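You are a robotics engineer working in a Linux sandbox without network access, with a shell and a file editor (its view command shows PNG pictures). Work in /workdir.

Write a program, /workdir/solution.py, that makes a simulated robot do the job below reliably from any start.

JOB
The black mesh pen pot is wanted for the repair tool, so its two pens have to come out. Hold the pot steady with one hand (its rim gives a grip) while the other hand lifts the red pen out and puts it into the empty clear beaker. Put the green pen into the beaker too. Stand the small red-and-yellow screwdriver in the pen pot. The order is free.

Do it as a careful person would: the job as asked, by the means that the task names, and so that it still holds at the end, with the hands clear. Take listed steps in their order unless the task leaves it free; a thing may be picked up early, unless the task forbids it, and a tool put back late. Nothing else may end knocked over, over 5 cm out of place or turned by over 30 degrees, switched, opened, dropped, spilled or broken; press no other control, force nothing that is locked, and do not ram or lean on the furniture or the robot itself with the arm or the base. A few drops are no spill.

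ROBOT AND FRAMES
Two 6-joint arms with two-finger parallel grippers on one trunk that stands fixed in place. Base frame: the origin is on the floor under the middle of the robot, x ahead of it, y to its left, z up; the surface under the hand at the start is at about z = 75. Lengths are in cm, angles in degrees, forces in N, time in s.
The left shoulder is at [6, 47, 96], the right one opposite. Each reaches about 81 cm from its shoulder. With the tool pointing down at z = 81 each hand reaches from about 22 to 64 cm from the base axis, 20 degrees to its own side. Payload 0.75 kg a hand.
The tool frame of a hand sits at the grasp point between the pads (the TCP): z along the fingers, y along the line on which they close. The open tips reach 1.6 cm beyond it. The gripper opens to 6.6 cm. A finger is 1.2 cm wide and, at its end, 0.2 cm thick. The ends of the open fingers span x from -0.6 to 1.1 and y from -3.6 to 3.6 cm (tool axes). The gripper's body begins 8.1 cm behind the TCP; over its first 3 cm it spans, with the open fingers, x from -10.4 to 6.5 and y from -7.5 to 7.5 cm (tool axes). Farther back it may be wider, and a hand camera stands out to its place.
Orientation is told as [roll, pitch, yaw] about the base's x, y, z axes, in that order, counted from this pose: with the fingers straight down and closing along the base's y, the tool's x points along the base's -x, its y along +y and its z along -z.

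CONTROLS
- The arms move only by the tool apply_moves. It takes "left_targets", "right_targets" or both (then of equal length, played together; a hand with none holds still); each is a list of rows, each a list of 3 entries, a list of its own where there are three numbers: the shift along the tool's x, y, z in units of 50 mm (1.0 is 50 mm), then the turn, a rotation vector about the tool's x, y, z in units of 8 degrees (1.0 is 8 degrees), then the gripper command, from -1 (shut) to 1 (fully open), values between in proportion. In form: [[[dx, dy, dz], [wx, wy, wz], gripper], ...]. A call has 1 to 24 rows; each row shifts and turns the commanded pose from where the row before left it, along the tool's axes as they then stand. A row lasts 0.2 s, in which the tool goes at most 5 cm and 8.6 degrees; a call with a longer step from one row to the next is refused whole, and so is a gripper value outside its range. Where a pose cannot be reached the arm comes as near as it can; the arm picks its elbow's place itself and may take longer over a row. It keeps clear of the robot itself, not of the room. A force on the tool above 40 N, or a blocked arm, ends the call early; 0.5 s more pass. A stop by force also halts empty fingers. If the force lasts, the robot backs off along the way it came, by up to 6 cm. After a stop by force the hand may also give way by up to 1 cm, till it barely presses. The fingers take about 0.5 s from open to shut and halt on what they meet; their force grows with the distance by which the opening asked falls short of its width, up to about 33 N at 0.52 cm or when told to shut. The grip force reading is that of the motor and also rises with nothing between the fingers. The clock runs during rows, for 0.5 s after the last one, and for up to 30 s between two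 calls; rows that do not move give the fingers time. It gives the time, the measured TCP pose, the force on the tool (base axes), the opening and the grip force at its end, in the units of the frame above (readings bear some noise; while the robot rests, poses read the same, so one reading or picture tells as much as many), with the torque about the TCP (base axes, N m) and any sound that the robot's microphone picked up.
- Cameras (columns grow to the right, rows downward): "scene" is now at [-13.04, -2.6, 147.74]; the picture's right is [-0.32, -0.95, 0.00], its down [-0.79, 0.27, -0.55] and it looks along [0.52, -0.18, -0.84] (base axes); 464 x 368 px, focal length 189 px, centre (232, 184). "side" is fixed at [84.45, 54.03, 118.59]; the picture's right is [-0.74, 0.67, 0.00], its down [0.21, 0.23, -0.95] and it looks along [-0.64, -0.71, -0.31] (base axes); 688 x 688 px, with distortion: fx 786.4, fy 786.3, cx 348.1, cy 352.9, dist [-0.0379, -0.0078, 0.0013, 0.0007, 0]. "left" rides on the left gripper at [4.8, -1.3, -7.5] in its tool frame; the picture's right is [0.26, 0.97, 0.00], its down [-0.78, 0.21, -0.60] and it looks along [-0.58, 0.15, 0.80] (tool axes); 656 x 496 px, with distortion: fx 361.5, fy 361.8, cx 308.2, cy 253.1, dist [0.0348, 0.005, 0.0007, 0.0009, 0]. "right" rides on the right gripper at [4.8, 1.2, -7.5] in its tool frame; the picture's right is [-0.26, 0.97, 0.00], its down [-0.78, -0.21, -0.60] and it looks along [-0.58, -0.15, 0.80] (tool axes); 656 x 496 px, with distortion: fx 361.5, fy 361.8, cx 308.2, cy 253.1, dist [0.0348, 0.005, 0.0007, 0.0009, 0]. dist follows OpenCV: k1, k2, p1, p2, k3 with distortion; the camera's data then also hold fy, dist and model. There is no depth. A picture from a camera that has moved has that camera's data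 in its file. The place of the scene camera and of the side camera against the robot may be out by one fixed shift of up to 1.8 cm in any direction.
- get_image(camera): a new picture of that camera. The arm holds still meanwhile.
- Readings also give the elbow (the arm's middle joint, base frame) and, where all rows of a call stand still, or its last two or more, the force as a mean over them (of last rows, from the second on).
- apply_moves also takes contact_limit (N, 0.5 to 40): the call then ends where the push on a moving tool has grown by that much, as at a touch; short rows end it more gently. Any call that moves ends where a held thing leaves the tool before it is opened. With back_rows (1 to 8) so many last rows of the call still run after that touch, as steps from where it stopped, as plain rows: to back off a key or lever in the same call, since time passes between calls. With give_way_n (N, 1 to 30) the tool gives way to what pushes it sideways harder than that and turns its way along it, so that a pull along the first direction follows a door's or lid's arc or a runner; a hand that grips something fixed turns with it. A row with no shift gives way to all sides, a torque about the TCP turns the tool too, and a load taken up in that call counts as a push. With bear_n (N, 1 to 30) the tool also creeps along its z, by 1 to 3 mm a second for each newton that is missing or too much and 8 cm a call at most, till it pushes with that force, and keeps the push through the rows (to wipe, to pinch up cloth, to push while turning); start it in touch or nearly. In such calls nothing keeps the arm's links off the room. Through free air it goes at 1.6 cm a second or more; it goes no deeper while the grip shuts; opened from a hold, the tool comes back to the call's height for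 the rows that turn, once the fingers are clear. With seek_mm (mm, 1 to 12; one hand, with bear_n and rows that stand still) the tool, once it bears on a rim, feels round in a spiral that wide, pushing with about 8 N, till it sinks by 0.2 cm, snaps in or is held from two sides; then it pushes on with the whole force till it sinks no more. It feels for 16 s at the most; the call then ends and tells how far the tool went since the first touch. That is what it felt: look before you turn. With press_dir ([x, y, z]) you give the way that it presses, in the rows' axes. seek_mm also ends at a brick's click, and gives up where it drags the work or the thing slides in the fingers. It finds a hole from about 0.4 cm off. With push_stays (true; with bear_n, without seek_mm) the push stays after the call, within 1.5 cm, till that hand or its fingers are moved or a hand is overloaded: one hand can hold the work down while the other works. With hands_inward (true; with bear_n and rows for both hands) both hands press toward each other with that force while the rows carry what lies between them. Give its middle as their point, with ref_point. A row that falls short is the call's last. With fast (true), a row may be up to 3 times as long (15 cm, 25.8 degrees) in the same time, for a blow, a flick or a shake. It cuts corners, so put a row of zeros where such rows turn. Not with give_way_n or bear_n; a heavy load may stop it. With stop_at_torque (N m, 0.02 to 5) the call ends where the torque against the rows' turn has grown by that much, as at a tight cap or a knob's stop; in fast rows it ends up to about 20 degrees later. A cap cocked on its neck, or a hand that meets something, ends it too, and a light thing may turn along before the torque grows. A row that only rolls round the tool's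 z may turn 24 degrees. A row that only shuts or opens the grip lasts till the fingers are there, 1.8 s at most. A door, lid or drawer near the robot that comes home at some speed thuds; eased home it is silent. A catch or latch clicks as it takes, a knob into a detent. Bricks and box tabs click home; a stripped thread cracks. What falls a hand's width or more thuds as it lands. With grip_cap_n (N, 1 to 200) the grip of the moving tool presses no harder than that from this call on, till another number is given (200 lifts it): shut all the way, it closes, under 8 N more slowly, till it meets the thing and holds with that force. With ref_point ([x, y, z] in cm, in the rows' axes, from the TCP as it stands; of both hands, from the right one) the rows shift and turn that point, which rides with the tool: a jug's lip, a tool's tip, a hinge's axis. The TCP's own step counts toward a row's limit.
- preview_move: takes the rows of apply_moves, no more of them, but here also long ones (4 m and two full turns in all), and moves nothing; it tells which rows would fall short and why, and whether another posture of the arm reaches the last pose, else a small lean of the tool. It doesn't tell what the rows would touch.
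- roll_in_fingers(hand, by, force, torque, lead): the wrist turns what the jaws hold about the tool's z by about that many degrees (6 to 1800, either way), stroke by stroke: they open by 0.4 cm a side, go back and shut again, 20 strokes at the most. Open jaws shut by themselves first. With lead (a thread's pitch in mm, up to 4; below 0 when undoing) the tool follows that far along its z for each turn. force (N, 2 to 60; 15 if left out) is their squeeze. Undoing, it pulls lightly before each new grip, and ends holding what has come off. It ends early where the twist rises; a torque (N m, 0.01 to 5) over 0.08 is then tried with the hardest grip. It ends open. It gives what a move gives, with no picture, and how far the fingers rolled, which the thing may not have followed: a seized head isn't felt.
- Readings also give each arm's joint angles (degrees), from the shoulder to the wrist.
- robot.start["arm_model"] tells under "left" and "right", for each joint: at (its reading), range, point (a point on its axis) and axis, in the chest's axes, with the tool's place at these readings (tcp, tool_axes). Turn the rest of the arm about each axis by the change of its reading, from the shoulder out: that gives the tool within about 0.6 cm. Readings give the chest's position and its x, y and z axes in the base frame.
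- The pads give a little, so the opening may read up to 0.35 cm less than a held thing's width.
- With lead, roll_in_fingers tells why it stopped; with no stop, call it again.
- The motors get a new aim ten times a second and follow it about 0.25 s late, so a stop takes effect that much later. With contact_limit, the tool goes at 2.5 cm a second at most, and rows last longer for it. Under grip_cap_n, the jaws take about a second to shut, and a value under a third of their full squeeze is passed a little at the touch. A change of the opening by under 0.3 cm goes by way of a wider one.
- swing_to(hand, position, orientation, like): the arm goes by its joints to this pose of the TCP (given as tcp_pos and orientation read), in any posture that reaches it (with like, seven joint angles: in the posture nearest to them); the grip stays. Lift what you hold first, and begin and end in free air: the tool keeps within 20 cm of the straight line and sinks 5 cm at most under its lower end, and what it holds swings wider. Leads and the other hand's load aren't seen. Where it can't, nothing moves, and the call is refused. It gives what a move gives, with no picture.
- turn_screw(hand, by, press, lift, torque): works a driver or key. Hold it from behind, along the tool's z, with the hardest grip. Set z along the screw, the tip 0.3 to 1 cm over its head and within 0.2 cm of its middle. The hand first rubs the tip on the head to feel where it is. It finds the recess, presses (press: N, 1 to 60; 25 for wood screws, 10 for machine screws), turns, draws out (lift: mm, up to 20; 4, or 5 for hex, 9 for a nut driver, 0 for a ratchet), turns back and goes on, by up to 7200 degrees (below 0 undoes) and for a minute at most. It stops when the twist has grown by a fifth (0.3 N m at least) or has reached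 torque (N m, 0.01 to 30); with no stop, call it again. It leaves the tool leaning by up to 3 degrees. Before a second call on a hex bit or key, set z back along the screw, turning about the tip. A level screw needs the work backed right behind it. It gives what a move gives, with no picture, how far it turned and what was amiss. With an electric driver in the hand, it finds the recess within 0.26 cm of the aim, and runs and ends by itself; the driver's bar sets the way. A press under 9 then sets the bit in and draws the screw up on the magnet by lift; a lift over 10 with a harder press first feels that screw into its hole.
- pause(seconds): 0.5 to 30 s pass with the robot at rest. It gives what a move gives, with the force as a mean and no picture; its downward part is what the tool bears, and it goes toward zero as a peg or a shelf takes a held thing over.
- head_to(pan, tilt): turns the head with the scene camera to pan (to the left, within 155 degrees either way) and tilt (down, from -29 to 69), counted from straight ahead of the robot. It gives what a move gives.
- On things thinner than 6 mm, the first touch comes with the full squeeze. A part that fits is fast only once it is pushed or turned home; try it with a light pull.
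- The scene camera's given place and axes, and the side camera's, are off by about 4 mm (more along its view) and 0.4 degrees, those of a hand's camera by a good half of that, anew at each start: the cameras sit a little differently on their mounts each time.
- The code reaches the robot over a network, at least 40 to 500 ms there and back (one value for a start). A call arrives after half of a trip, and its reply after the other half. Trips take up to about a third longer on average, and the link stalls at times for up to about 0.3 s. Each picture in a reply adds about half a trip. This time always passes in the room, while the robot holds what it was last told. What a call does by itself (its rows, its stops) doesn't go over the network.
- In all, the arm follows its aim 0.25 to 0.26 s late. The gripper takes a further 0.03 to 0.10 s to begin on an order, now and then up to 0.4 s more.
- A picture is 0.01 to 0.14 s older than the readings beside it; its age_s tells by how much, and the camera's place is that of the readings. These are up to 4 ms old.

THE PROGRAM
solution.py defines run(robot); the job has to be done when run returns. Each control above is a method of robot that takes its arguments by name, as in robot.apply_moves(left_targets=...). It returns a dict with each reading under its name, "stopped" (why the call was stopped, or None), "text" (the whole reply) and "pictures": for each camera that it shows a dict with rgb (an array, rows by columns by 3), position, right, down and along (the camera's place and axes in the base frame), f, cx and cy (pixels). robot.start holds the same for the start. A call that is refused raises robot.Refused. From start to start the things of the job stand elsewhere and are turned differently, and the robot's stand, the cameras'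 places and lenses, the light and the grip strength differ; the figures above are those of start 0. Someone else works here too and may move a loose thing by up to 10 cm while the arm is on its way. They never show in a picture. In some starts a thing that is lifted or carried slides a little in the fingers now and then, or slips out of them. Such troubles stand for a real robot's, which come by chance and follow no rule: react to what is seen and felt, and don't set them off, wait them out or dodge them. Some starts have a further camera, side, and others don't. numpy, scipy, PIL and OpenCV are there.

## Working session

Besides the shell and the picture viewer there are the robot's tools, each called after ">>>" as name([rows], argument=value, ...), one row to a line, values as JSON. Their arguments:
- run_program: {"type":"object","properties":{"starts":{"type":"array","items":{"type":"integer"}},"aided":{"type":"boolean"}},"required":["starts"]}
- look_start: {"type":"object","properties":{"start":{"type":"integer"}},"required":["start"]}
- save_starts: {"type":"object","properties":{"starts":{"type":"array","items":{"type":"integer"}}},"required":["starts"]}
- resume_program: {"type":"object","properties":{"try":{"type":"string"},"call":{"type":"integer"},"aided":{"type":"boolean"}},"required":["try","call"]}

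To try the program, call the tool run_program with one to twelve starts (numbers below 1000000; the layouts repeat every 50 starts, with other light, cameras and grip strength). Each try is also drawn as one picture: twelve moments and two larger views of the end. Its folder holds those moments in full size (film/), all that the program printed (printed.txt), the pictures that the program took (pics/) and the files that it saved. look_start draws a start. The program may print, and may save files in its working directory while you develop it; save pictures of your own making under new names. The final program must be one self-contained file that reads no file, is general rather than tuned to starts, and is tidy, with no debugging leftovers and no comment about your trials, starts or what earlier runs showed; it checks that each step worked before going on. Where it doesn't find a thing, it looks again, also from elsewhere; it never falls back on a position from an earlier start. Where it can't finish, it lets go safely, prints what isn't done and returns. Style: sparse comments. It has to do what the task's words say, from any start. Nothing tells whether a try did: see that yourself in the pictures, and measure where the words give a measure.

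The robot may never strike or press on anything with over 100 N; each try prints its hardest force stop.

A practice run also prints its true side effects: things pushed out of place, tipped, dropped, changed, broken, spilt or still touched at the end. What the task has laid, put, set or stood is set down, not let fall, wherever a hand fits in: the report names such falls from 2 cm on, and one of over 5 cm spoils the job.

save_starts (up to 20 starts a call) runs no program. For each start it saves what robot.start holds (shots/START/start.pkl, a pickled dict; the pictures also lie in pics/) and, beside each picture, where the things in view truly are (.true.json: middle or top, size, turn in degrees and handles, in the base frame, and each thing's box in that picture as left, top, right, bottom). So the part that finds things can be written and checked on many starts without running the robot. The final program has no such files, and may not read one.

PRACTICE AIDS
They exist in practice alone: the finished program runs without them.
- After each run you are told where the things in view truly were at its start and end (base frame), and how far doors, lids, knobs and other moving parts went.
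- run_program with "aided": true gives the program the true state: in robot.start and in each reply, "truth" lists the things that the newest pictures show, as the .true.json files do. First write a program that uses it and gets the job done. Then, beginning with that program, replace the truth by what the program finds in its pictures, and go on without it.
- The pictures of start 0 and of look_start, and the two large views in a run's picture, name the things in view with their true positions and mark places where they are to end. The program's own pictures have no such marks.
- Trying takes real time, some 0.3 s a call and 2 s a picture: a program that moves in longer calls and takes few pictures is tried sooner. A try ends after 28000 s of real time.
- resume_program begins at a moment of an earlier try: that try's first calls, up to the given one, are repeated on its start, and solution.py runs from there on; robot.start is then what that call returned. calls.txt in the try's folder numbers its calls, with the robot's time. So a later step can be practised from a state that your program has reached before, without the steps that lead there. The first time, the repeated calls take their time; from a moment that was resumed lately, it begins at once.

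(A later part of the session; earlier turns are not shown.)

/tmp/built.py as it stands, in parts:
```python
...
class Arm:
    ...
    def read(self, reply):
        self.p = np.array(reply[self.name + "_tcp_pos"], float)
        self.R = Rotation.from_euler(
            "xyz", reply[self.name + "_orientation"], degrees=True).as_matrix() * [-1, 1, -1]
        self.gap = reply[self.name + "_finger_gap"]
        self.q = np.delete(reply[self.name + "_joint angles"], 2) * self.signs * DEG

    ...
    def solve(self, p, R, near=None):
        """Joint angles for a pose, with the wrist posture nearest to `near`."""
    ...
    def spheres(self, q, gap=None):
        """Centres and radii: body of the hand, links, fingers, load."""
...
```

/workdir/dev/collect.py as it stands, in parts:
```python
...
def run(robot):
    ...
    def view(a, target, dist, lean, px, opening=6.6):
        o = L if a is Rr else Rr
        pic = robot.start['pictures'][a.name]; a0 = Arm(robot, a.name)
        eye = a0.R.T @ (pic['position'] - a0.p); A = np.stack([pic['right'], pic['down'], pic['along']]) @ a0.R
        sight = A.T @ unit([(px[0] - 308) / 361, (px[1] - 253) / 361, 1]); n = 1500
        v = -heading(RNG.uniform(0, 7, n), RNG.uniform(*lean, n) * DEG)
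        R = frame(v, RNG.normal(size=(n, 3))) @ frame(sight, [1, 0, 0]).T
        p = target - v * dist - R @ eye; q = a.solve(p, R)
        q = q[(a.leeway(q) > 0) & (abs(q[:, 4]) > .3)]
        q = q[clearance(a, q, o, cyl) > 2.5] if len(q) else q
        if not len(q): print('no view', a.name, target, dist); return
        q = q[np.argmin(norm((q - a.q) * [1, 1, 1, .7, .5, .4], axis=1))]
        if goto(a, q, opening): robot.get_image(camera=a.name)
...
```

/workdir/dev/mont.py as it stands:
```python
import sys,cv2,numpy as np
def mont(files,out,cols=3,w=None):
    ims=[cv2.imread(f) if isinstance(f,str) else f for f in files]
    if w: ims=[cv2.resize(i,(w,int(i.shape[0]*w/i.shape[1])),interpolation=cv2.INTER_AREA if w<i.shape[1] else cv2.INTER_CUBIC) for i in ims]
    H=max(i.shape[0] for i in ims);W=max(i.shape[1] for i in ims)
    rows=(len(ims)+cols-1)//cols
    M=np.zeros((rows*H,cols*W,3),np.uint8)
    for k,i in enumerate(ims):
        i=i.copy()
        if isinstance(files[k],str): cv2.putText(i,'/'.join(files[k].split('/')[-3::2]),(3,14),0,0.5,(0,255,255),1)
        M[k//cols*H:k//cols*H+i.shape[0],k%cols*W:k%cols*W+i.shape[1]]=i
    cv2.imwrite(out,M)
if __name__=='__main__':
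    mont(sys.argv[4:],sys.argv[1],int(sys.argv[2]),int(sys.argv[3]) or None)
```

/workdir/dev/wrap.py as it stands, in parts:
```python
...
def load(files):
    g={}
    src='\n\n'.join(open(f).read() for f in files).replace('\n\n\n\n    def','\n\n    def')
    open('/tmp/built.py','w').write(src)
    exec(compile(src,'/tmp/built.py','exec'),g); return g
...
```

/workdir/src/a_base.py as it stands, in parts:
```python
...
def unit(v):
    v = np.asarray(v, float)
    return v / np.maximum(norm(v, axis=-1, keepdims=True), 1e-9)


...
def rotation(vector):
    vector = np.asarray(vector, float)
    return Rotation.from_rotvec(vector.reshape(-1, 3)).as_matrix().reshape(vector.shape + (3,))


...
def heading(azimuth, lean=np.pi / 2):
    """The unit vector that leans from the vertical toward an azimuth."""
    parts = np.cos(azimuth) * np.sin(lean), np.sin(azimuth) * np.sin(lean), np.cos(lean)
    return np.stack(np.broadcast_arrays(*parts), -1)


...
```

>>> run_program(starts=[0,3,8,12,13,28], aided=true)

```text
start 0: the program ran to its end; ended at 37 s after 18 calls; force stops 0; side effects: none; picture: runs/007_start0/film.png
truly, at the start (base frame, cm): pen pot middle [23.3, -1.8, 79.9], turned 169.0 degrees; pen middle [22.7, -0.8, 81.4], turned 169.0 degrees; beaker top [33.5, 9.8, 75.4], turned 55.0 degrees; pen middle [22.4, -2.6, 81.4], turned 166.0 degrees; red screwdriver middle [53.1, -12.2, 75.7], turned -151.0 degrees; pen pot top [23.3, -1.8, 75.4], turned 169.0 degrees; lab beaker middle [33.4, 9.7, 79.7], turned 55.0 degrees; thumb stick middle [42.6, -2.0, 78.2], turned to -0.0 degrees (shut 0.0, open 20.0); ribbon cable middle [45.4, -4.3, 77.7], turned to 0.1 degrees (shut 0.0, open 50.0); ribbon loop middle [47.1, -5.3, 78.1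], turned to -0.0 degrees (shut 0.0, open 50.0); thumb stick middle [48.7, 1.1, 78.3], turned to -0.0 degrees (shut 0.0, open 20.0); worn battery pack middle [41.8, -4.4, 75.3], turned -34.0 degrees; pair of tweezers middle [43.2, -19.9, 75.5], turned -134.0 degrees; opened gamepad middle [46.6, -1.6, 76.6], turned -90.0 degrees; flex contact pad middle [49.6, -7.6, 78.3], turned to 1.5 degrees (shut 0.0, open 50.0); tweezer leg middle [42.8, -21.1, 75.5], turned to -0.0 degrees (shut 0.0, open 4.0)
truly, at the end (base frame, cm): pen pot middle [23.3, -1.8, 79.9], turned 169.0 degrees; pen middle [22.7, -0.8, 81.4], turned 169.0 degrees; beaker top [33.5, 9.8, 75.4], turned 55.0 degrees; pen middle [22.4, -2.6, 81.4], turned 166.0 degrees; red screwdriver middle [53.1, -12.2, 75.7], turned -151.0 degrees; inner frame middle [49.3, -19.3, 75.7], turned -123.0 degrees; swivel cap middle [47.9, -15.1, 75.8], turned to -0.0 degrees (shut 0.0, open 360.0); flex contact pad middle [49.6, -7.6, 78.3], turned to 1.5 degrees (shut 0.0, open 50.0); small button middle [57.2, -17.3, 75.3], turned -90.0 degrees; tweezer leg middle [42.8, -21.1, 75.5], turned to -0.0 degrees (shut 0.0, open 4.0); pair of tweezers middle [43.2, -19.9, 75.5], turned -134.0 degrees; hinge pin middle [53.6, -10.1, 75.1], turned -109.0 degrees; torn rubber dome middle [58.2, -13.5, 75.3], turned -90.0 degrees; shoulder trigger middle [56.7, -11.3, 75.7], turned -91.0 degrees; ribbon loop middle [47.1, -5.3, 78.1], turned to -0.0 degrees (shut 0.0, open 50.0); flex cable middle [52.7, -4.8, 78.1], turned to -0.0 degrees (shut 0.0, open 50.0)
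truly, parts that move: thumb stick turns from 0 (shut) to 20 (open) degrees: -0 at the start, -0 to -0 on the way, -0 at the end; ribbon cable turns from 0 (shut) to 50 (open) degrees: 0.1 at the start, 0.1 to 0.1 on the way, 0.1 at the end; ribbon loop turns from 0 (shut) to 50 (open) degrees: -0 at the start, -0 to -0 on the way, -0 at the end; thumb stick turns from 0 (shut) to 20 (open) degrees: -0 at the start, -0 to -0 on the way, -0 at the end; flex contact pad turns from 0 (shut) to 50 (open) degrees: 1.5 at the start, 1.5 to 1.5 on the way, 1.5 at the end; tweezer leg turns from 0 (shut) to 4 (open) degrees: -0 at the start, -0 to -0 on the way, -0 at the end; swivel cap turns from 0 (shut) to 360 (open) degrees: -0 at the start, -0 to -0 on the way, -0 at the end; flex tail turns from 0 (shut) to 50 (open) degrees: -0 at the start, -0 to -0 on the way, -0 at the end
no view left [23.3 -1.8 84.8] 16

start 3: the program ran to its end; ended at 41 s after 19 calls; force stops 0; side effects: none; picture: runs/007_start3/film.png
truly, at the start (base frame, cm): pen pot middle [25.4, -11.0, 79.9], turned 116.0 degrees; pen middle [25.8, -10.0, 81.4], turned 117.0 degrees; beaker top [34.0, 25.3, 75.4], turned 177.0 degrees; pen middle [24.2, -10.8, 81.4], turned 113.0 degrees; red screwdriver middle [53.1, -12.2, 75.7], turned -151.0 degrees; pen pot top [25.4, -11.0, 75.4], turned 116.0 degrees; thumb stick middle [42.6, -2.0, 78.2], turned to -0.0 degrees (shut 0.0, open 20.0); lab beaker middle [34.2, 25.3, 79.7], turned 177.0 degrees; ribbon cable middle [45.4, -4.3, 77.7], turned to 0.1 degrees (shut 0.0, open 50.0); thumb stick middle [48.7, 1.1, 78.3], turned to -0.0 degrees (shut 0.0, open 20.0); worn battery pack middle [41.8, -4.4, 75.3], turned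 -34.0 degrees; opened gamepad middle [46.6, -1.7, 76.6], turned -90.0 degrees; ribbon loop middle [47.1, -5.3, 78.1], turned to -0.0 degrees (shut 0.0, open 50.0); pair of tweezers middle [43.2, -19.9, 75.5], turned -134.0 degrees; tweezer leg middle [42.8, -21.1, 75.5], turned to -0.0 degrees (shut 0.0, open 4.0); flex tail middle [52.3, -2.4, 78.4], turned to -0.0 degrees (shut 0.0, open 50.0)
truly, at the end (base frame, cm): pen pot middle [25.4, -11.0, 79.9], turned 116.0 degrees; pen middle [25.8, -10.0, 81.4], turned 117.0 degrees; beaker top [34.0, 25.3, 75.4], turned 177.0 degrees; pen middle [24.2, -10.8, 81.4], turned 113.0 degrees; red screwdriver middle [53.1, -12.2, 75.7], turned -151.0 degrees; pen pot top [25.4, -11.0, 75.4], turned 116.0 degrees; swivel cap middle [47.9, -15.1, 75.8], turned to -0.0 degrees (shut 0.0, open 360.0); inner frame middle [49.3, -19.3, 75.7], turned -123.0 degrees; flex contact pad middle [49.6, -7.7, 78.3], turned to 1.5 degrees (shut 0.0, open 50.0); tweezer leg middle [42.8, -21.1, 75.5], turned to -0.0 degrees (shut 0.0, open 4.0); pair of tweezers middle [43.2, -19.9, 75.5], turned -134.0 degrees; ribbon loop middle [47.1, -5.3, 78.1], turned to -0.0 degrees (shut 0.0, open 50.0); small button middle [57.2, -17.3, 75.3], turned -90.0 degrees; hinge pin middle [53.6, -10.1, 75.1], turned -109.0 degrees; flex cable middle [52.7, -4.9, 78.1], turned to -0.0 degrees (shut 0.0, open 50.0); shoulder trigger middle [56.7, -11.3, 75.7], turned -91.0 degrees
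truly, parts that move: thumb stick turns from 0 (shut) to 20 (open) degrees: -0 at the start, -0 to -0 on the way, -0 at the end; ribbon cable turns from 0 (shut) to 50 (open) degrees: 0.1 at the start, 0.1 to 0.1 on the way, 0.1 at the end; thumb stick turns from 0 (shut) to 20 (open) degrees: -0 at the start, -0 to -0 on the way, -0 at the end; ribbon loop turns from 0 (shut) to 50 (open) degrees: -0 at the start, -0 to -0 on the way, -0 at the end; tweezer leg turns from 0 (shut) to 4 (open) degrees: -0 at the start, -0 to -0 on the way, -0 at the end; flex tail turns from 0 (shut) to 50 (open) degrees: -0 at the start, -0 to -0 on the way, -0 at the end; flex contact pad turns from 0 (shut) to 50 (open) degrees: 1.5 at the start, 1.5 to 1.5 on the way, 1.5 at the end; test key slides from 0 (shut) to 2 (open) mm: -0 at the start, -0 to -0 on the way, -0 at the end
no view left [ 25.4 -11.   84.8] 16

start 8: the program ran to its end; ended at 34 s after 18 calls; force stops 0; side effects: none; picture: runs/007_start8/film.png
truly, at the start (base frame, cm): pen pot middle [24.5, -5.3, 79.9], turned -62.0 degrees; pen middle [24.1, -6.4, 81.4], turned -61.0 degrees; beaker top [37.9, 13.0, 75.4], turned 30.0 degrees; pen middle [25.7, -5.4, 81.4], turned -65.0 degrees; red screwdriver middle [58.1, -7.2, 75.7], turned -151.0 degrees; pen pot top [24.5, -5.3, 75.4], turned -62.0 degrees; lab beaker middle [37.7, 12.9, 79.7], turned 30.0 degrees; pair of tweezers middle [48.2, -14.9, 75.5], turned -134.0 degrees; thumb stick middle [47.6, 3.0, 78.2], turned to -0.0 degrees (shut 0.0, open 20.0); tweezer leg middle [47.8, -16.1, 75.5], turned to -0.0 degrees (shut 0.0, open 4.0); ribbon cable middle [50.4, 0.7, 77.7], turned to 0.1 degrees (shut 0.0, open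 50.0); worn battery pack middle [46.8, 0.6, 75.3], turned -34.0 degrees; swivel cap middle [52.9, -10.1, 75.8], turned to -0.0 degrees (shut 0.0, open 360.0); ribbon loop middle [52.1, -0.3, 78.1], turned to -0.0 degrees (shut 0.0, open 50.0); thumb stick middle [53.7, 6.1, 78.3], turned to -0.0 degrees (shut 0.0, open 20.0); inner frame middle [54.3, -14.3, 75.7], turned -123.0 degrees
truly, at the end (base frame, cm): pen pot middle [24.5, -5.3, 79.9], turned -62.0 degrees; pen middle [24.1, -6.4, 81.4], turned -61.0 degrees; beaker top [37.9, 13.0, 75.4], turned 30.0 degrees; pen middle [25.7, -5.4, 81.4], turned -65.0 degrees; red screwdriver middle [58.1, -7.2, 75.7], turned -151.0 degrees; pen pot top [24.5, -5.3, 75.4], turned -62.0 degrees; inner frame middle [54.3, -14.3, 75.7], turned -123.0 degrees; swivel cap middle [52.9, -10.1, 75.8], turned to -0.0 degrees (shut 0.0, open 360.0); tweezer leg middle [47.8, -16.1, 75.5], turned to -0.0 degrees (shut 0.0, open 4.0); pair of tweezers middle [48.2, -14.9, 75.5], turned -134.0 degrees; flex contact pad middle [54.6, -2.7, 78.3], turned to 1.5 degrees (shut 0.0, open 50.0); small button middle [62.2, -12.3, 75.3], turned -90.0 degrees; hinge pin middle [58.6, -5.1, 75.1], turned -109.0 degrees; ribbon loop middle [52.1, -0.3, 78.1], turned to -0.0 degrees (shut 0.0, open 50.0); torn rubber dome middle [63.2, -8.5, 75.3], turned -90.0 degrees; shoulder trigger middle [61.7, -6.3, 75.7], turned -91.0 degrees
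truly, parts that move: thumb stick turns from 0 (shut) to 20 (open) degrees: -0 at the start, -0 to -0 on the way, -0 at the end; tweezer leg turns from 0 (shut) to 4 (open) degrees: -0 at the start, -0 to -0 on the way, -0 at the end; ribbon cable turns from 0 (shut) to 50 (open) degrees: 0.1 at the start, 0.1 to 0.1 on the way, 0.1 at the end; swivel cap turns from 0 (shut) to 360 (open) degrees: -0 at the start, -0 to -0 on the way, -0 at the end; ribbon loop turns from 0 (shut) to 50 (open) degrees: -0 at the start, -0 to -0 on the way, -0 at the end; thumb stick turns from 0 (shut) to 20 (open) degrees: -0 at the start, -0 to -0 on the way, -0 at the end; test key slides from 0 (shut) to 2 (open) mm: -0 at the start, -0 to -0 on the way, -0 at the end; flex contact pad turns from 0 (shut) to 50 (open) degrees: 1.5 at the start, 1.5 to 1.5 on the way, 1.5 at the end
no view left [24.5 -5.3 84.8] 16

start 12: the program ran to its end; ended at 31 s after 19 calls; force stops 0; side effects: none; picture: runs/007_start12/film.png
truly, at the start (base frame, cm): pen pot middle [27.0, -9.1, 79.9], turned 134.0 degrees; pen middle [27.1, -8.0, 81.4], turned 135.0 degrees; beaker top [31.7, 8.0, 75.4], turned -55.0 degrees; pen middle [25.8, -9.3, 81.4], turned 131.0 degrees; red screwdriver middle [53.1, -12.2, 75.7], turned -151.0 degrees; pen pot top [27.0, -9.1, 75.4], turned 134.0 degrees; lab beaker middle [31.6, 8.1, 79.7], turned -55.0 degrees; thumb stick middle [42.6, -2.0, 78.2], turned to -0.0 degrees (shut 0.0, open 20.0); pair of tweezers middle [43.2, -19.9, 75.5], turned -134.0 degrees; tweezer leg middle [42.8, -21.1, 75.5], turned to -0.0 degrees (shut 0.0, open 4.0); thumb stick middle [48.7, 1.1, 78.3], turned to -0.0 degrees (shut 0.0, open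 20.0); ribbon cable middle [45.4, -4.3, 77.7], turned to 0.1 degrees (shut 0.0, open 50.0); worn battery pack middle [41.8, -4.4, 75.3], turned -34.0 degrees; opened gamepad middle [46.6, -1.7, 76.6], turned -90.0 degrees; ribbon loop middle [47.1, -5.3, 78.1], turned to -0.0 degrees (shut 0.0, open 50.0); swivel cap middle [47.9, -15.1, 75.8], turned to -0.0 degrees (shut 0.0, open 360.0)
truly, at the end (base frame, cm): pen pot middle [27.0, -9.1, 79.9], turned 134.0 degrees; pen middle [27.1, -8.0, 81.4], turned 135.0 degrees; beaker top [31.7, 8.0, 75.4], turned -55.0 degrees; pen middle [25.8, -9.3, 81.4], turned 131.0 degrees; red screwdriver middle [53.1, -12.2, 75.7], turned -151.0 degrees; pen pot top [27.0, -9.1, 75.4], turned 134.0 degrees; inner frame middle [49.3, -19.3, 75.7], turned -123.0 degrees; swivel cap middle [47.9, -15.1, 75.8], turned to -0.0 degrees (shut 0.0, open 360.0); flex contact pad middle [49.6, -7.7, 78.3], turned to 1.5 degrees (shut 0.0, open 50.0); small button middle [57.2, -17.3, 75.3], turned -90.0 degrees; tweezer leg middle [42.8, -21.1, 75.5], turned to -0.0 degrees (shut 0.0, open 4.0); pair of tweezers middle [43.2, -19.9, 75.5], turned -134.0 degrees; hinge pin middle [53.6, -10.1, 75.1], turned -109.0 degrees; shoulder trigger middle [56.7, -11.3, 75.7], turned -91.0 degrees; torn rubber dome middle [58.2, -13.5, 75.3], turned -90.0 degrees; ribbon loop middle [47.1, -5.3, 78.1], turned to -0.0 degrees (shut 0.0, open 50.0)
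truly, parts that move: thumb stick turns from 0 (shut) to 20 (open) degrees: -0 at the start, -0 to -0 on the way, -0 at the end; tweezer leg turns from 0 (shut) to 4 (open) degrees: -0 at the start, -0 to -0 on the way, -0 at the end; thumb stick turns from 0 (shut) to 20 (open) degrees: -0 at the start, -0 to -0 on the way, -0 at the end; ribbon cable turns from 0 (shut) to 50 (open) degrees: 0.1 at the start, 0.1 to 0.1 on the way, 0.1 at the end; ribbon loop turns from 0 (shut) to 50 (open) degrees: -0 at the start, -0 to -0 on the way, -0 at the end; swivel cap turns from 0 (shut) to 360 (open) degrees: -0 at the start, -0 to -0 on the way, -0 at the end; test key slides from 0 (shut) to 2 (open) mm: -0 at the start, -0 to -0 on the way, -0 at the end; thumb stick turns from 0 (shut) to 20 (open) degrees: -0 at the start, -0 to -0 on the way, -0 at the end
no view left [27.  -9.1 84.8] 16

start 13: the program ran to its end; ended at 39 s after 18 calls; force stops 0; side effects: none; picture: runs/007_start13/film.png
truly, at the start (base frame, cm): pen pot middle [29.8, 5.8, 79.9], turned -91.0 degrees; pen middle [28.9, 5.1, 81.4], turned -90.0 degrees; beaker top [30.7, 16.2, 75.4], turned -76.0 degrees; pen middle [30.8, 5.1, 81.4], turned -94.0 degrees; red screwdriver middle [53.1, -12.2, 75.7], turned -151.0 degrees; pen pot top [29.8, 5.8, 75.4], turned -91.0 degrees; thumb stick middle [42.6, -2.0, 78.2], turned to -0.0 degrees (shut 0.0, open 20.0); ribbon cable middle [45.4, -4.3, 77.7], turned to 0.1 degrees (shut 0.0, open 50.0); ribbon loop middle [47.1, -5.3, 78.1], turned to -0.0 degrees (shut 0.0, open 50.0); lab beaker middle [30.7, 16.4, 79.7], turned -76.0 degrees; flex contact pad middle [49.6, -7.6, 78.3], turned to 1.5 degrees (shut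 0.0, open 50.0); worn battery pack middle [41.8, -4.4, 75.3], turned -34.0 degrees; thumb stick middle [48.7, 1.1, 78.3], turned to -0.0 degrees (shut 0.0, open 20.0); pair of tweezers middle [43.2, -19.9, 75.5], turned -134.0 degrees; swivel cap middle [47.9, -15.1, 75.8], turned to -0.0 degrees (shut 0.0, open 360.0); opened gamepad middle [46.6, -1.6, 76.6], turned -90.0 degrees
truly, at the end (base frame, cm): pen pot middle [29.8, 5.8, 79.9], turned -91.0 degrees; pen middle [28.9, 5.1, 81.4], turned -90.0 degrees; beaker top [30.7, 16.2, 75.4], turned -76.0 degrees; pen middle [30.8, 5.1, 81.4], turned -94.0 degrees; red screwdriver middle [53.1, -12.2, 75.7], turned -151.0 degrees; pen pot top [29.8, 5.8, 75.4], turned -91.0 degrees; inner frame middle [49.3, -19.3, 75.7], turned -123.0 degrees; swivel cap middle [47.9, -15.1, 75.8], turned to -0.0 degrees (shut 0.0, open 360.0); flex contact pad middle [49.6, -7.6, 78.3], turned to 1.5 degrees (shut 0.0, open 50.0); small button middle [57.2, -17.3, 75.3], turned -90.0 degrees; tweezer leg middle [42.8, -21.1, 75.5], turned to -0.0 degrees (shut 0.0, open 4.0); pair of tweezers middle [43.2, -19.9, 75.5], turned -134.0 degrees; hinge pin middle [53.6, -10.1, 75.1], turned -109.0 degrees; torn rubber dome middle [58.2, -13.5, 75.3], turned -90.0 degrees; shoulder trigger middle [56.7, -11.3, 75.7], turned -91.0 degrees; ribbon loop middle [47.1, -5.3, 78.1], turned to -0.0 degrees (shut 0.0, open 50.0)
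truly, parts that move: thumb stick turns from 0 (shut) to 20 (open) degrees: -0 at the start, -0 to -0 on the way, -0 at the end; ribbon cable turns from 0 (shut) to 50 (open) degrees: 0.1 at the start, 0.1 to 0.1 on the way, 0.1 at the end; ribbon loop turns from 0 (shut) to 50 (open) degrees: -0 at the start, -0 to -0 on the way, -0 at the end; flex contact pad turns from 0 (shut) to 50 (open) degrees: 1.5 at the start, 1.5 to 1.5 on the way, 1.5 at the end; thumb stick turns from 0 (shut) to 20 (open) degrees: -0 at the start, -0 to -0 on the way, -0 at the end; swivel cap turns from 0 (shut) to 360 (open) degrees: -0 at the start, -0 to -0 on the way, -0 at the end; tweezer leg turns from 0 (shut) to 4 (open) degrees: -0 at the start, -0 to -0 on the way, -0 at the end; iron's power key slides from 0 (shut) to 2 (open) mm: -0 at the start, -0 to -0 on the way, -0 at the end
no view left [29.8  5.8 84.8] 16

start 28: the program ran to its end; ended at 32 s after 19 calls; force stops 0; side effects: none; picture: runs/007_start28/film.png
truly, at the start (base frame, cm): pen pot middle [36.5, -15.5, 79.9], turned -113.0 degrees; pen middle [35.4, -15.9, 81.4], turned -112.0 degrees; beaker top [26.4, 18.4, 75.4], turned 174.0 degrees; pen middle [37.1, -16.5, 81.4], turned -116.0 degrees; red screwdriver middle [58.1, -12.2, 75.7], turned -151.0 degrees; pen pot top [36.5, -15.5, 75.4], turned -113.0 degrees; lab beaker middle [26.6, 18.4, 79.7], turned 174.0 degrees; thumb stick middle [47.6, -2.0, 78.2], turned to -0.0 degrees (shut 0.0, open 20.0); thumb stick middle [53.7, 1.1, 78.3], turned to -0.0 degrees (shut 0.0, open 20.0); ribbon cable middle [50.4, -4.3, 77.7], turned to 0.1 degrees (shut 0.0, open 50.0); worn battery pack middle [46.8, -4.4, 75.3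], turned -34.0 degrees; opened gamepad middle [51.6, -1.7, 76.6], turned -90.0 degrees; ribbon loop middle [52.1, -5.3, 78.1], turned to -0.0 degrees (shut 0.0, open 50.0); flex tail middle [57.3, -2.4, 78.4], turned to -0.0 degrees (shut 0.0, open 50.0); flex contact pad middle [54.6, -7.7, 78.3], turned to 1.5 degrees (shut 0.0, open 50.0); key board middle [55.6, -4.1, 77.2], turned -90.0 degrees
truly, at the end (base frame, cm): pen pot middle [36.5, -15.5, 79.9], turned -113.0 degrees; pen middle [35.4, -15.9, 81.4], turned -112.0 degrees; beaker top [26.4, 18.4, 75.4], turned 174.0 degrees; pen middle [37.1, -16.5, 81.4], turned -116.0 degrees; red screwdriver middle [58.1, -12.2, 75.7], turned -151.0 degrees; pen pot top [36.5, -15.5, 75.4], turned -113.0 degrees; inner frame middle [54.3, -19.3, 75.7], turned -123.0 degrees; swivel cap middle [52.9, -15.1, 75.8], turned to -0.0 degrees (shut 0.0, open 360.0); tweezer leg middle [47.8, -21.1, 75.5], turned to -0.0 degrees (shut 0.0, open 4.0); flex contact pad middle [54.6, -7.7, 78.3], turned to 1.5 degrees (shut 0.0, open 50.0); pair of tweezers middle [48.2, -19.9, 75.5], turned -134.0 degrees; ribbon loop middle [52.1, -5.3, 78.1], turned to -0.0 degrees (shut 0.0, open 50.0); small button middle [62.2, -17.3, 75.3], turned -90.0 degrees; hinge pin middle [58.6, -10.1, 75.1], turned -109.0 degrees; flex cable middle [57.7, -4.9, 78.1], turned to -0.0 degrees (shut 0.0, open 50.0); shoulder trigger middle [61.7, -11.3, 75.7], turned -91.0 degrees
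truly, parts that move: thumb stick turns from 0 (shut) to 20 (open) degrees: -0 at the start, -0 to -0 on the way, -0 at the end; thumb stick turns from 0 (shut) to 20 (open) degrees: -0 at the start, -0 to -0 on the way, -0 at the end; ribbon cable turns from 0 (shut) to 50 (open) degrees: 0.1 at the start, 0.1 to 0.1 on the way, 0.1 at the end; ribbon loop turns from 0 (shut) to 50 (open) degrees: -0 at the start, -0 to -0 on the way, -0 at the end; flex tail turns from 0 (shut) to 50 (open) degrees: -0 at the start, -0 to -0 on the way, -0 at the end; flex contact pad turns from 0 (shut) to 50 (open) degrees: 1.5 at the start, 1.5 to 1.5 on the way, 1.5 at the end; tweezer leg turns from 0 (shut) to 4 (open) degrees: -0 at the start, -0 to -0 on the way, -0 at the end; test key slides from 0 (shut) to 2 (open) mm: -0 at the start, -0 to -0 on the way, -0 at the end
no view left [ 36.5 -15.5  84.8] 16
```

```bash
cd /workdir && python3 - <<'E'
import pickle,glob,numpy as np,cv2,sys
sys.path.insert(0,'dev'); from mont import mont
np.set_printoptions(precision=2,suppress=True,linewidth=200)
X=[];ims=[]
for f in sorted(glob.glob('runs/007*/log.pkl')):
    st,log=pickle.load(open(f,'rb')); Y=[]
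    for n,k,o in log:
        if n=='note': Y.append((np.degrees(k['goal']-k['q']),np.sign(k['goal']-k['prev'])*(abs(k['goal']-k['prev'])>.02)))
    Y=np.array(Y); X+=list(Y); print(f,np.median(Y[:,0]*Y[:,1],0))
    if 'start12' in f or 'start0' in f: ims+=[list(o['pictures'].values())[0]['rgb'][...,::-1] for n,k,o in log if n=='get_image']
X=np.array(X)
for j in range(6): print(j,[(X[X[:,1,j]==s,0,j].mean().round(2),X[X[:,1,j]==s,0,j].std().round(2)) for s in(1,-1)])
mont([(255*(i/255.)**.75).astype(np.uint8) for i in ims],'dev/m1.png',4,440)
E
```

```text
runs/007_start0/log.pkl [0.06 0.76 0.   0.1  0.31 0.05]
runs/007_start12/log.pkl [0.   0.92 0.18 0.05 0.24 0.16]
runs/007_start13/log.pkl [ 0.    0.63  0.39  0.45  0.23 -0.08]
runs/007_start28/log.pkl [0.   1.01 0.6  0.26 0.24 0.  ]
runs/007_start3/log.pkl [0.01 0.7  0.2  0.25 0.33 0.06]
runs/007_start8/log.pkl [0.   0.76 0.2  0.   0.3  0.05]
0 [(np.float64(0.03), np.float64(0.47)), (np.float64(0.13), np.float64(0.31))]
1 [(np.float64(0.66), np.float64(0.24)), (np.float64(-1.08), np.float64(0.19))]
2 [(np.float64(0.23), np.float64(0.31)), (np.float64(-0.59), np.float64(0.26))]
3 [(np.float64(0.33), np.float64(0.63)), (np.float64(-0.37), np.float64(0.24))]
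4 [(np.float64(0.17), np.float64(0.21)), (np.float64(-0.3), np.float64(0.24))]
5 [(np.float64(0.19), np.float64(0.46)), (np.float64(0.07), np.float64(0.28))]
```

View /workdir/dev/m1.png

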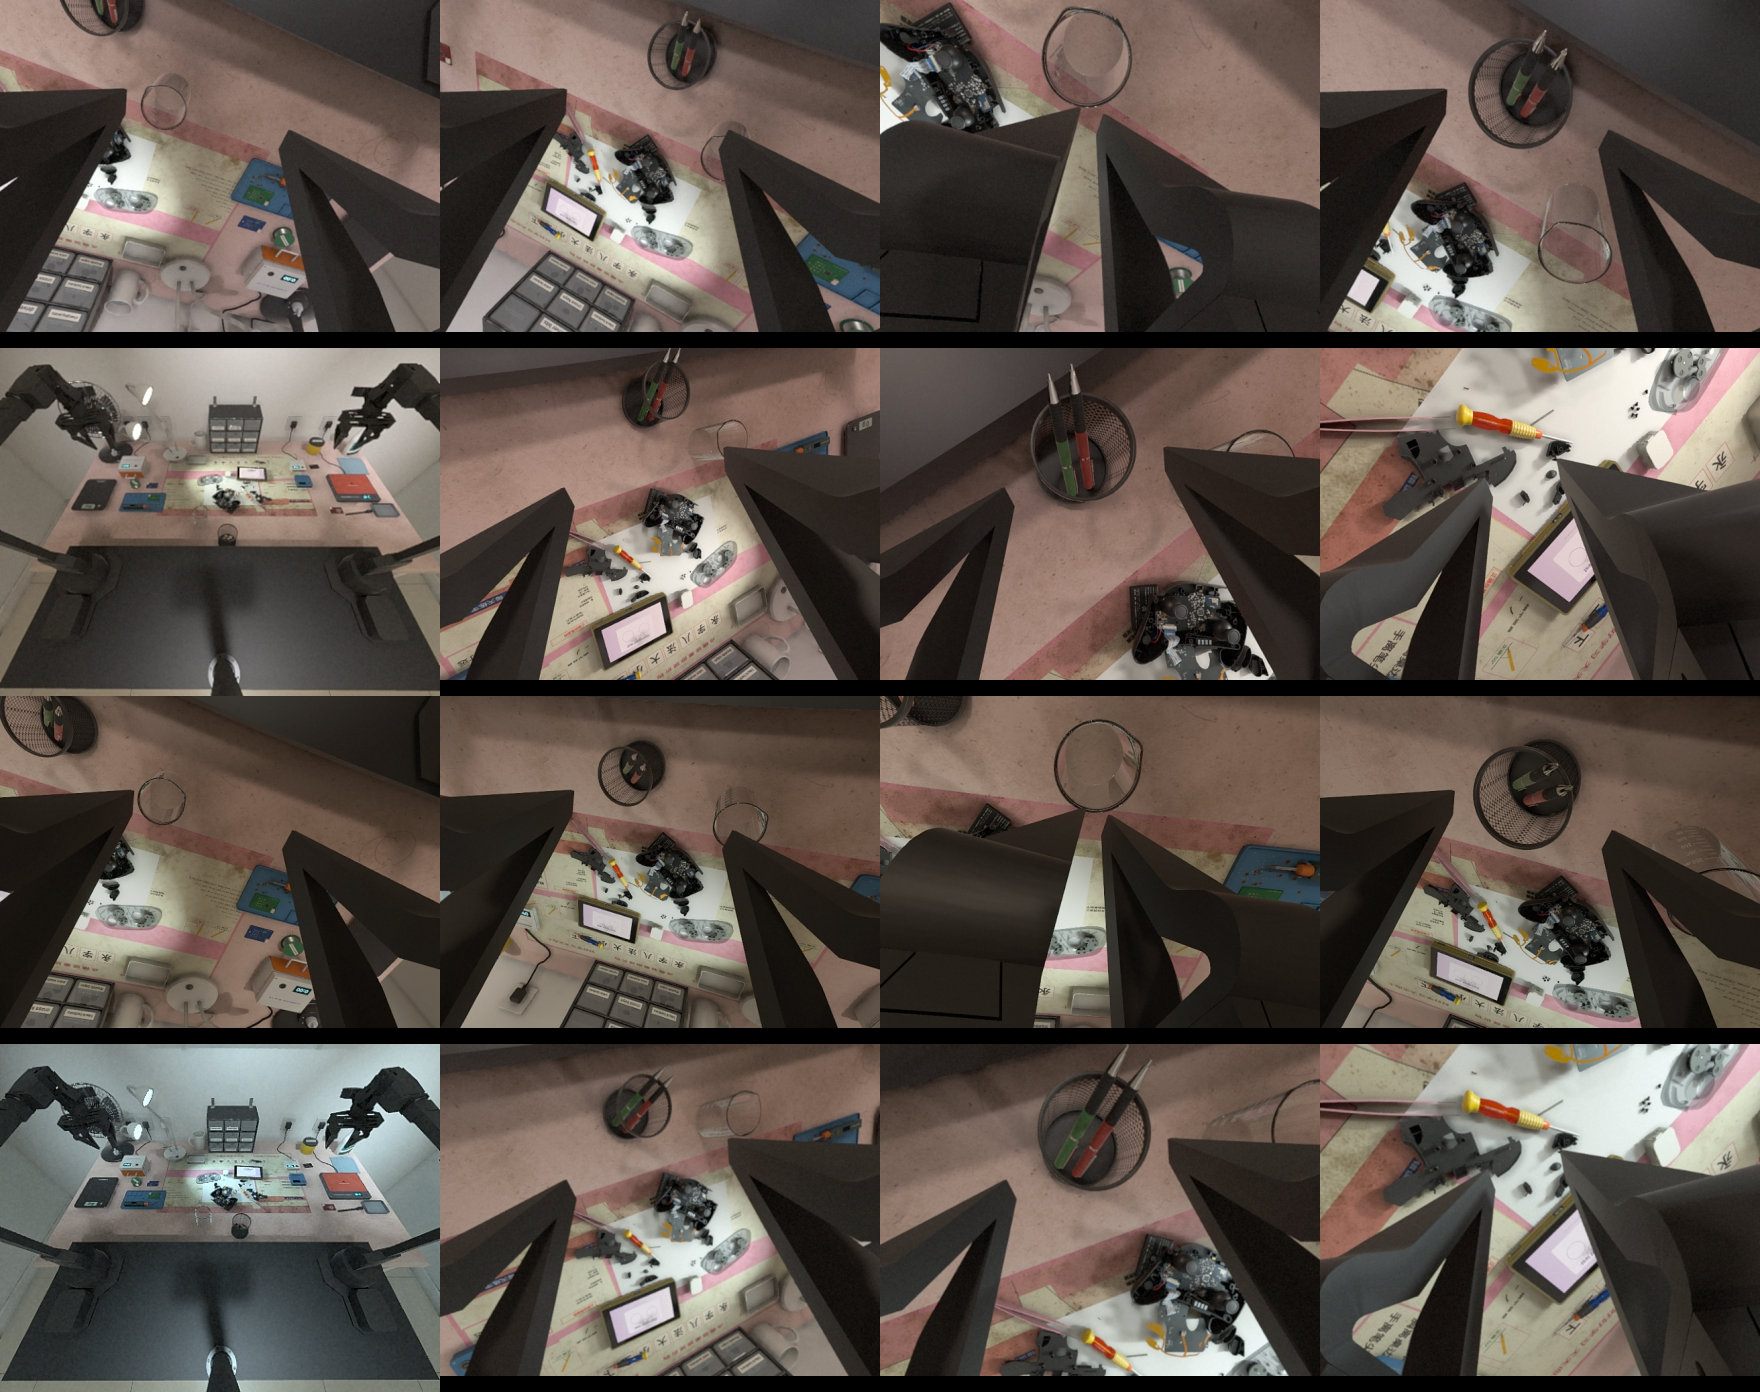

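```bash
cd /workdir && cat > src/d_view.py <<'E'
# ---------------------------------------------------------------- pictures

DARK, RED, GREEN, WARM = range(4)

# Edges of one finger in the tool frame, y counted from its pad at the tip.
FINGER_EDGES = np.array([
    [[-0.25, 0.016, 1.53], [-1.839, 0.452, -3.0]],
    [[-0.05, 0.002, 1.674], [0.6, 0.002, 1.674]],
    [[0.857, 0.425, 1.3], [1.554, 1.756, -2.0]]])
FINGER_BLADE = np.array(
    [[x, y, 1.67] for x in (-0.2, 0.8) for y in (0, 0.28)]
    + [[x, y, -4.3] for x in (-2.3, 2.05) for y in (0.58, 2.7)]
    + [[x, y, -7.0] for x in (-2.8, 2.0) for y in (0.65, 2.8)])
FINGER_KNUCKLE = np.array([[1.9 + 1.05 * np.cos(a), y, -5.3 + 1.05 * np.sin(a)]
                           for a in np.arange(12) * 30 * DEG for y in (0.6, 2.8)])


class View:
    """A picture of a hand camera, placed by the arm's readings."""

    def __init__(self, picture, arm, other=None):
        self.picture, self.q, self.R = picture, arm.q, arm.R
        self.axes = np.array([picture["right"], picture["down"], picture["along"]])
        self.p = picture["position"] - arm.R @ arm.lens
        self.eye = self.p + arm.R @ arm.eye
        rgb = picture["rgb"].astype(np.float32)
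        rgb *= 130 / max(np.percentile(rgb, 85), 30)
        self.rgb, self.cache = rgb, {}
        r, g, b = np.moveaxis(np.log(cv2.GaussianBlur(rgb, (0, 0), 0.8) + 12), -1, 0)
        self.maps = np.stack([-np.sqrt(rgb.max(-1)) / 4, r - g, g - (r + b) / 2, r - b])
        hidden = np.zeros(rgb.shape[:2], np.uint8)
        for part in (FINGER_BLADE, FINGER_KNUCKLE):
            for side in (1, -1):
                corners = self.p + ((part + [0, arm.gap / 2, 0]) * [1, side, 1]) @ self.R.T
                cv2.fillConvexPoly(hidden, cv2.convexHull(self.pixels(corners).astype(np.int32)), 1)
        for centre, radius in zip(*other.spheres(other.q, other.gap)) if other else ():
            depth = (centre - self.eye) @ self.axes[2]
            if depth > 0.5 * norm(centre - self.eye):
                size = int(picture["f"] * (radius + 0.3) / depth)
                cv2.circle(hidden, self.pixels(centre).astype(int).tolist(), size, 1, -1)
        self.free = 1 - cv2.dilate(hidden, np.ones((9, 9), np.uint8)).astype(np.float32)

    def pixels(self, points, tilt=None):
        """Where points appear when the hand truly is turned by `tilt` from its reading."""
        if tilt is not None:
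            points = self.p + (points - self.p) @ rotation(tilt)
        x, y, z = np.moveaxis((points - self.eye) @ self.axes.T, -1, 0)
        z = np.maximum(z, 0.3 * np.hypot(x, y) + 1e-6)
        x, y, pic = x / z, y / z, self.picture
        k1, k2, p1, p2 = pic.get("dist", np.zeros(5))[:4]
        r = np.minimum(x * x + y * y, 1.5)
        gain = 1 + k1 * r + k2 * r * r + 2 * (p1 * y + p2 * x)
        return np.stack([pic["cx"] - 0.5 + pic["f"] * (x * gain + p2 * r),
                         pic["cy"] - 0.5 + pic.get("fy", pic["f"]) * (y * gain + p1 * r)], -1)

    def true_eye(self, tilt):
        return self.p + rotation(tilt) @ (self.eye - self.p)

    def scale(self, point):
        return self.picture["f"] / norm(point - self.eye)

    def slopes(self, blur, wires=0):
        """Gradients of the maps; dark lines thinner than `wires` pixels are wiped out first."""
        key = round(blur * 2) / 2, int(wires / 2) * 2 + 1
        if key not in self.cache:
            disc = cv2.getStructuringElement(cv2.MORPH_ELLIPSE, (key[1], key[1]))
            maps = [cv2.morphologyEx(self.maps[DARK], cv2.MORPH_OPEN, disc), *self.maps[1:]]
            self.cache[key] = [np.dstack(np.gradient(cv2.GaussianBlur(m, (0, 0), key[0]))[::-1])
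                               * np.float32(np.hypot(key[0], 1)) for m in maps]
        return self.cache[key]


def sample(image, uv):
    flat = uv.reshape(-1, 2).astype(np.float32)
    sheet = np.resize(flat, (len(flat) // 512 + 1, 512, 2))
    values = cv2.remap(image, sheet, None, cv2.INTER_LINEAR)
    return values.reshape(-1, *image.shape[2:])[:len(flat)].reshape(uv.shape[:-1] + image.shape[2:])


def drawn(view, points, inward, tilt=None):
    uv = view.pixels(points, tilt)
    return uv, unit(view.pixels(points + 0.02 * inward, tilt) - uv)


def fit_outline(outline, slopes, free, x, prior, cov, reaches, noise=3.0):
    """Pull an outline onto the picture's edges.

    outline(x) gives pixels, their inward normals and the map that rises inward at each.
    Returns the parameters, their covariance, and the numbers of matched and visible points.
    """
    stiffness, x = np.linalg.inv(cov), np.array(x, float)
    for reach in reaches:
        uv, normal, channel = outline(x)
        offsets = np.arange(-reach - 0.5, reach + 0.6, 0.25)
        probes = uv[:, None] + offsets[:, None] * normal[:, None]
        rise = np.zeros(probes.shape[:2])
        for c in np.unique(channel):
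            pick = channel == c
            slope = sample(slopes[c], probes[pick])
            across = dot(slope, normal[pick, None, ::-1] * [1, -1])
            rise[pick] = dot(slope, normal[pick, None]) - 0.7 * abs(across)
        best = np.argmax(rise * np.exp(-0.5 * (offsets / reach) ** 2), axis=1)
        strength = np.clip(rise[np.arange(len(uv)), best] / 0.04 - 0.25, 0, 1)
        edge = uv + offsets[best, None] * normal
        visible = np.minimum(sample(free, edge), sample(free, uv)) > 0.99
        J = np.stack([dot(outline(x + 1e-4 * e)[0] - uv, normal) / 1e-4 for e in np.eye(len(x))], 1)
        miss = offsets[best]
        for _ in range(3):
            weight = visible * strength / (1 + (2.5 * miss / reach) ** 2) / noise ** 2
            H = J.T @ (J * weight[:, None]) + stiffness
            step = np.linalg.solve(H, J.T @ (weight * offsets[best]) + stiffness @ (prior - x))
            miss = offsets[best] - J @ step
        x += step
    matched = visible * strength * (abs(miss) < 0.6 * reaches[-1])
    return x, np.linalg.inv(H), matched.sum(), visible.sum()


def best_shift(view, slope, uv, normal, reach, free=None):
    """The shift of an outline in the picture, within reach, that fits best, and its score."""
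    field = slope / (norm(slope, axis=-1, keepdims=True) + 0.03)
    field *= (view.free if free is None else free)[..., None]
    field = np.pad(field, [(reach, reach), (reach, reach), (0, 0)])
    score = np.zeros((2 * reach + 1, 2 * reach + 1), np.float32)
    for (u, v), n in zip(np.round(uv).astype(int), normal.astype(np.float32)):
        if 0 <= u < slope.shape[1] and 0 <= v < slope.shape[0]:
            score += field[v:v + 2 * reach + 1, u:u + 2 * reach + 1] @ n
    _, top, _, place = cv2.minMaxLoc(score)
    return np.array(place) - reach, top / len(uv)


def calibrate(arm, picture):
    """Find where the camera sits on the hand from the outline of the open fingers."""
    arm.eye = arm.lens = arm.R.T @ (picture["position"] - arm.p)
    view = View(picture, arm)
    arm.sight = view.axes @ arm.R
    points, inward = [], []
    for side in (1, -1):
        for (a, b), count in zip(FINGER_EDGES, (24, 8, 20)):
            points.append((np.linspace(a, b, count) + [0, arm.gap / 2, 0]) * [1, side, 1])
            normal = unit(np.cross((b - a) * [1, side, 1], points[-1] - arm.eye))
            core = [0.2, side * (arm.gap / 2 + 0.7), 0] - points[-1]
            inward.append(normal * np.sign(dot(normal, core))[:, None])
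    points, inward = np.vstack(points), np.vstack(inward) @ arm.R.T

    def outline(shift):
        uv, normal = drawn(view, arm.p + (points - shift[..., None, :]) @ arm.R.T, inward)
        return uv, normal, np.full(len(points), DARK)

    shifts = RNG.normal(0, 0.28, (4000, 3))
    uv, normal, _ = outline(shifts)
    rise = dot(sample(view.slopes(3)[DARK], uv), normal)
    start = shifts[np.argmax(np.minimum(rise, 0.25).sum(1))]
    shift, _, matched, _ = fit_outline(outline, view.slopes(1), np.ones_like(view.free), start,
                                       np.zeros(3), np.eye(3) * 0.25 ** 2, (8, 4, 2.5, 2.5), 2.0)
    arm.eye = arm.lens + shift
    return matched / len(points) > 0.55


class Shape:
    """A round vessel: rings as (radius, height, half width, half height)."""

    def __init__(self, name, rim, base, bore, wires):
        self.name, self.rim, self.base, self.bore, self.wires = name, rim, base, bore, wires
        self.radius, self.height = rim[0] + rim[2], rim[1] + rim[3]

    def edges(self, foot, eye, count=48, with_base=True):
        radial = heading(np.arange(count) * 2 * np.pi / count)
        rings = [(self.rim, 1), (self.rim, -1)] + [(self.base, 1)] * bool(self.base and with_base)
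        points, inward = [], []
        for (radius, height, a, b), side in rings:
            centre = foot[..., None, :] + radius * radial + height * UP
            normal = side * unit(np.cross(centre - eye, np.cross(UP, radial)))
            thickness = np.hypot(a * dot(normal, radial), b * normal[..., 2])
            points.append(centre + normal * thickness[..., None])
            inward.append(-normal)
        return np.concatenate(points, -2), np.concatenate(inward, -2)


POT = Shape("pen pot", (3.82, 9.5, 0.19, 0.32), (3.85, 0.45, 0.1, 0.5), 3.63, 0.17)
BEAKER = Shape("beaker", (3.42, 9.35, 0.14, 0.14), None, 3.15, 0)
E
cat > dev/data.py <<'E'
import sys,pickle,glob,types; sys.path.insert(0,'/workdir/dev')
import numpy as np, cv2, wrap
from mont import mont
np.set_printoptions(precision=2,suppress=True,linewidth=200)
def views(g,run):
    st,log=pickle.load(open(run+'/log.pkl','rb')); rb=types.SimpleNamespace(start=st)
    A={h:g['Arm'](rb,h) for h in('left','right')}
    for h in A:
        if not g['calibrate'](A[h],st['pictures'][h]): print('calib fail',run,h)
    i=0
    for n,k,o in log:
        if n!='note': i+=1
        if n in('apply_moves','pause'):
            for h in A: A[h].read(o)
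        if n=='get_image' and k['camera'] in A:
            h=k['camera']; v=g['View'](o['pictures'][h],A[h],A['left' if h=='right' else 'right']); v.call=i; v.truth=o.get('truth'); v.hand=h; v.arm=A[h]; v.start=st
            yield v
def show(v,gamma=.65): return (255*(v.picture['rgb'][...,::-1]/255.)**gamma).astype(np.uint8).copy()
def dots(im,uv,col=(0,255,0)):
    for u in uv.reshape(-1,2): cv2.circle(im,np.round(u*16).astype(int).tolist(),12,col,-1,cv2.LINE_AA,4)
def true(T,n): 
    return [t for t in T if t['name']==n and 'centre' in t]
def ax(t):
    y,e=np.radians([t['yaw'],t['tilt']]); return np.array([np.cos(y)*np.cos(e),np.sin(y)*np.cos(e),np.sin(e)])
E
cat > dev/dims.py <<'E'
from data import *
g=wrap.load(sorted(glob.glob('/workdir/src/[a-d]_*.py'))); globals().update(g)
ims=[];D={'pen pot':[],'beaker':[]}
for run in sorted(glob.glob('/workdir/runs/007*')):
    for k,v in enumerate(views(g,run)):
        if k not in(2,3,5): continue
        sh,n=(BEAKER,'lab beaker') if k==2 else (POT,'pen pot')
        c=np.array(true(v.start['truth'],n)[0]['centre']); c[2]=75
        def outline(x):
            s=Shape('',np.array(sh.rim)+[-x[6],-x[7],x[6],x[7]] ,sh.base and tuple(np.array(sh.base)+[x[8],x[9],0,x[9]]),0,0)
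            uv,nn=drawn(v,*s.edges(x[:3],v.true_eye(x[3:6])),x[3:6]); return uv,nn,np.zeros(len(uv),int)
        sc=v.scale(c+9.5*UP); uv,nn=drawn(v,*sh.edges(c,v.eye,48,False))
        d,top=best_shift(v,v.slopes(2,sh.wires*sc)[DARK],uv,nn,50)
        x0=np.r_[c,np.zeros(7)]; x=x0.copy(); x[:3]+=d@v.axes[:2]*((c+9.5*UP-v.eye)@v.axes[2])/361
        x,P,m,vis=fit_outline(outline,v.slopes(1,sh.wires*sc),v.free,x,x0,np.diag(np.array([1,1,.5,.04,.04,.04,.001,.001,.001,.001])**2),(12,8,5,3))
        x,P,m,vis=fit_outline(outline,v.slopes(1,sh.wires*sc),v.free,x,x0,np.diag(np.array([1,1,.5,.04,.04,.04,.1,.2,.2,.2])**2),(4,3,2,2),1)
        print(run[-7:],k,round(top,2),int(m),vis,x[:3]-c,x[3:6]/DEG,x[6:])
        if k>2 and len(ims)<6:
            im=show(v); u=outline(x)[0]; dots(im,u); im[v.free<.5]//=2; ims.append(im[:300,130:490])
mont(ims,'/workdir/dev/m1.png',3,540)
E
cd dev && python3 dims.py
```

```text
_start0 2 0.6 87 93 [ 0.04  0.15 -0.15] [-0.23  2.96 -1.97] [-0.02  0.31  0.    0.  ]
_start0 3 0.56 106 144 [-0.23 -0.08  0.24] [-0.41  2.97  0.79] [-0.05  0.23 -0.01  0.04]
_start0 5 0.36 90 144 [ 0.01 -0.46  0.15] [-1.89  1.48 -0.71] [-0.03 -0.14  0.01 -0.01]
start12 2 0.39 79 89 [ 0.97  0.15 -0.08] [-1.61  1.77 -0.84] [-0.04  0.3   0.    0.  ]
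start12 3 0.64 125 144 [ 0.03 -0.13  0.27] [-2.01  4.15  3.8 ] [-0.05  0.19  0.07  0.1 ]
start12 5 0.42 109 144 [0.38 0.35 1.02] [-2.42 -0.91 -1.37] [-0.03  0.15  0.03  0.03]
start13 2 0.65 73 87 [-0.51 -0.23 -0.17] [-0.09  0.56  1.53] [-0.04 -0.02  0.    0.  ]
start13 3 0.63 111 144 [0.02 0.2  0.5 ] [ 0.95 -1.35  2.17] [-0.05  0.17  0.03  0.08]
start13 5 0.65 124 144 [ 0.1   0.29 -0.13] [ 0.38 -1.23  1.99] [-0.05  0.19 -0.    0.1 ]
start28 2 0.59 81 90 [ 0.56  0.24 -0.21] [-5.04  0.77  0.17] [-0.04 -0.08  0.    0.  ]
start28 3 0.67 109 144 [ 0.02  0.19 -0.25] [-2.74  1.07  2.08] [-0.05  0.15  0.06  0.14]
start28 5 0.71 128 144 [-0.39 -0.33 -0.35] [2.75 2.76 0.18] [-0.05  0.18  0.08 -0.07]
_start3 2 0.38 67 75 [-0.73  0.21 -0.22] [-0.8  -0.01 -0.05] [-0.06 -0.05  0.    0.  ]
_start3 3 0.66 112 140 [0.45 0.85 0.05] [-0.13 -2.29  1.58] [-0.04  0.11  0.08  0.07]
_start3 5 0.61 107 144 [ 0.07 -0.19 -0.16] [-1.01  1.67 -3.22] [-0.03 -0.01  0.08 -0.02]
_start8 2 0.32 92 95 [ 0.3   0.09 -0.3 ] [-2.52  2.43  3.04] [-0.02  0.37  0.    0.  ]
_start8 3 0.36 102 144 [-0.2   0.23 -0.15] [-0.21  4.    1.53] [-0.03  0.1   0.06 -0.01]
_start8 5 0.67 104 144 [ 0.16 -0.13 -0.14] [-0.54  0.23 -0.6 ] [-0.03 -0.18  0.11  0.01]
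```

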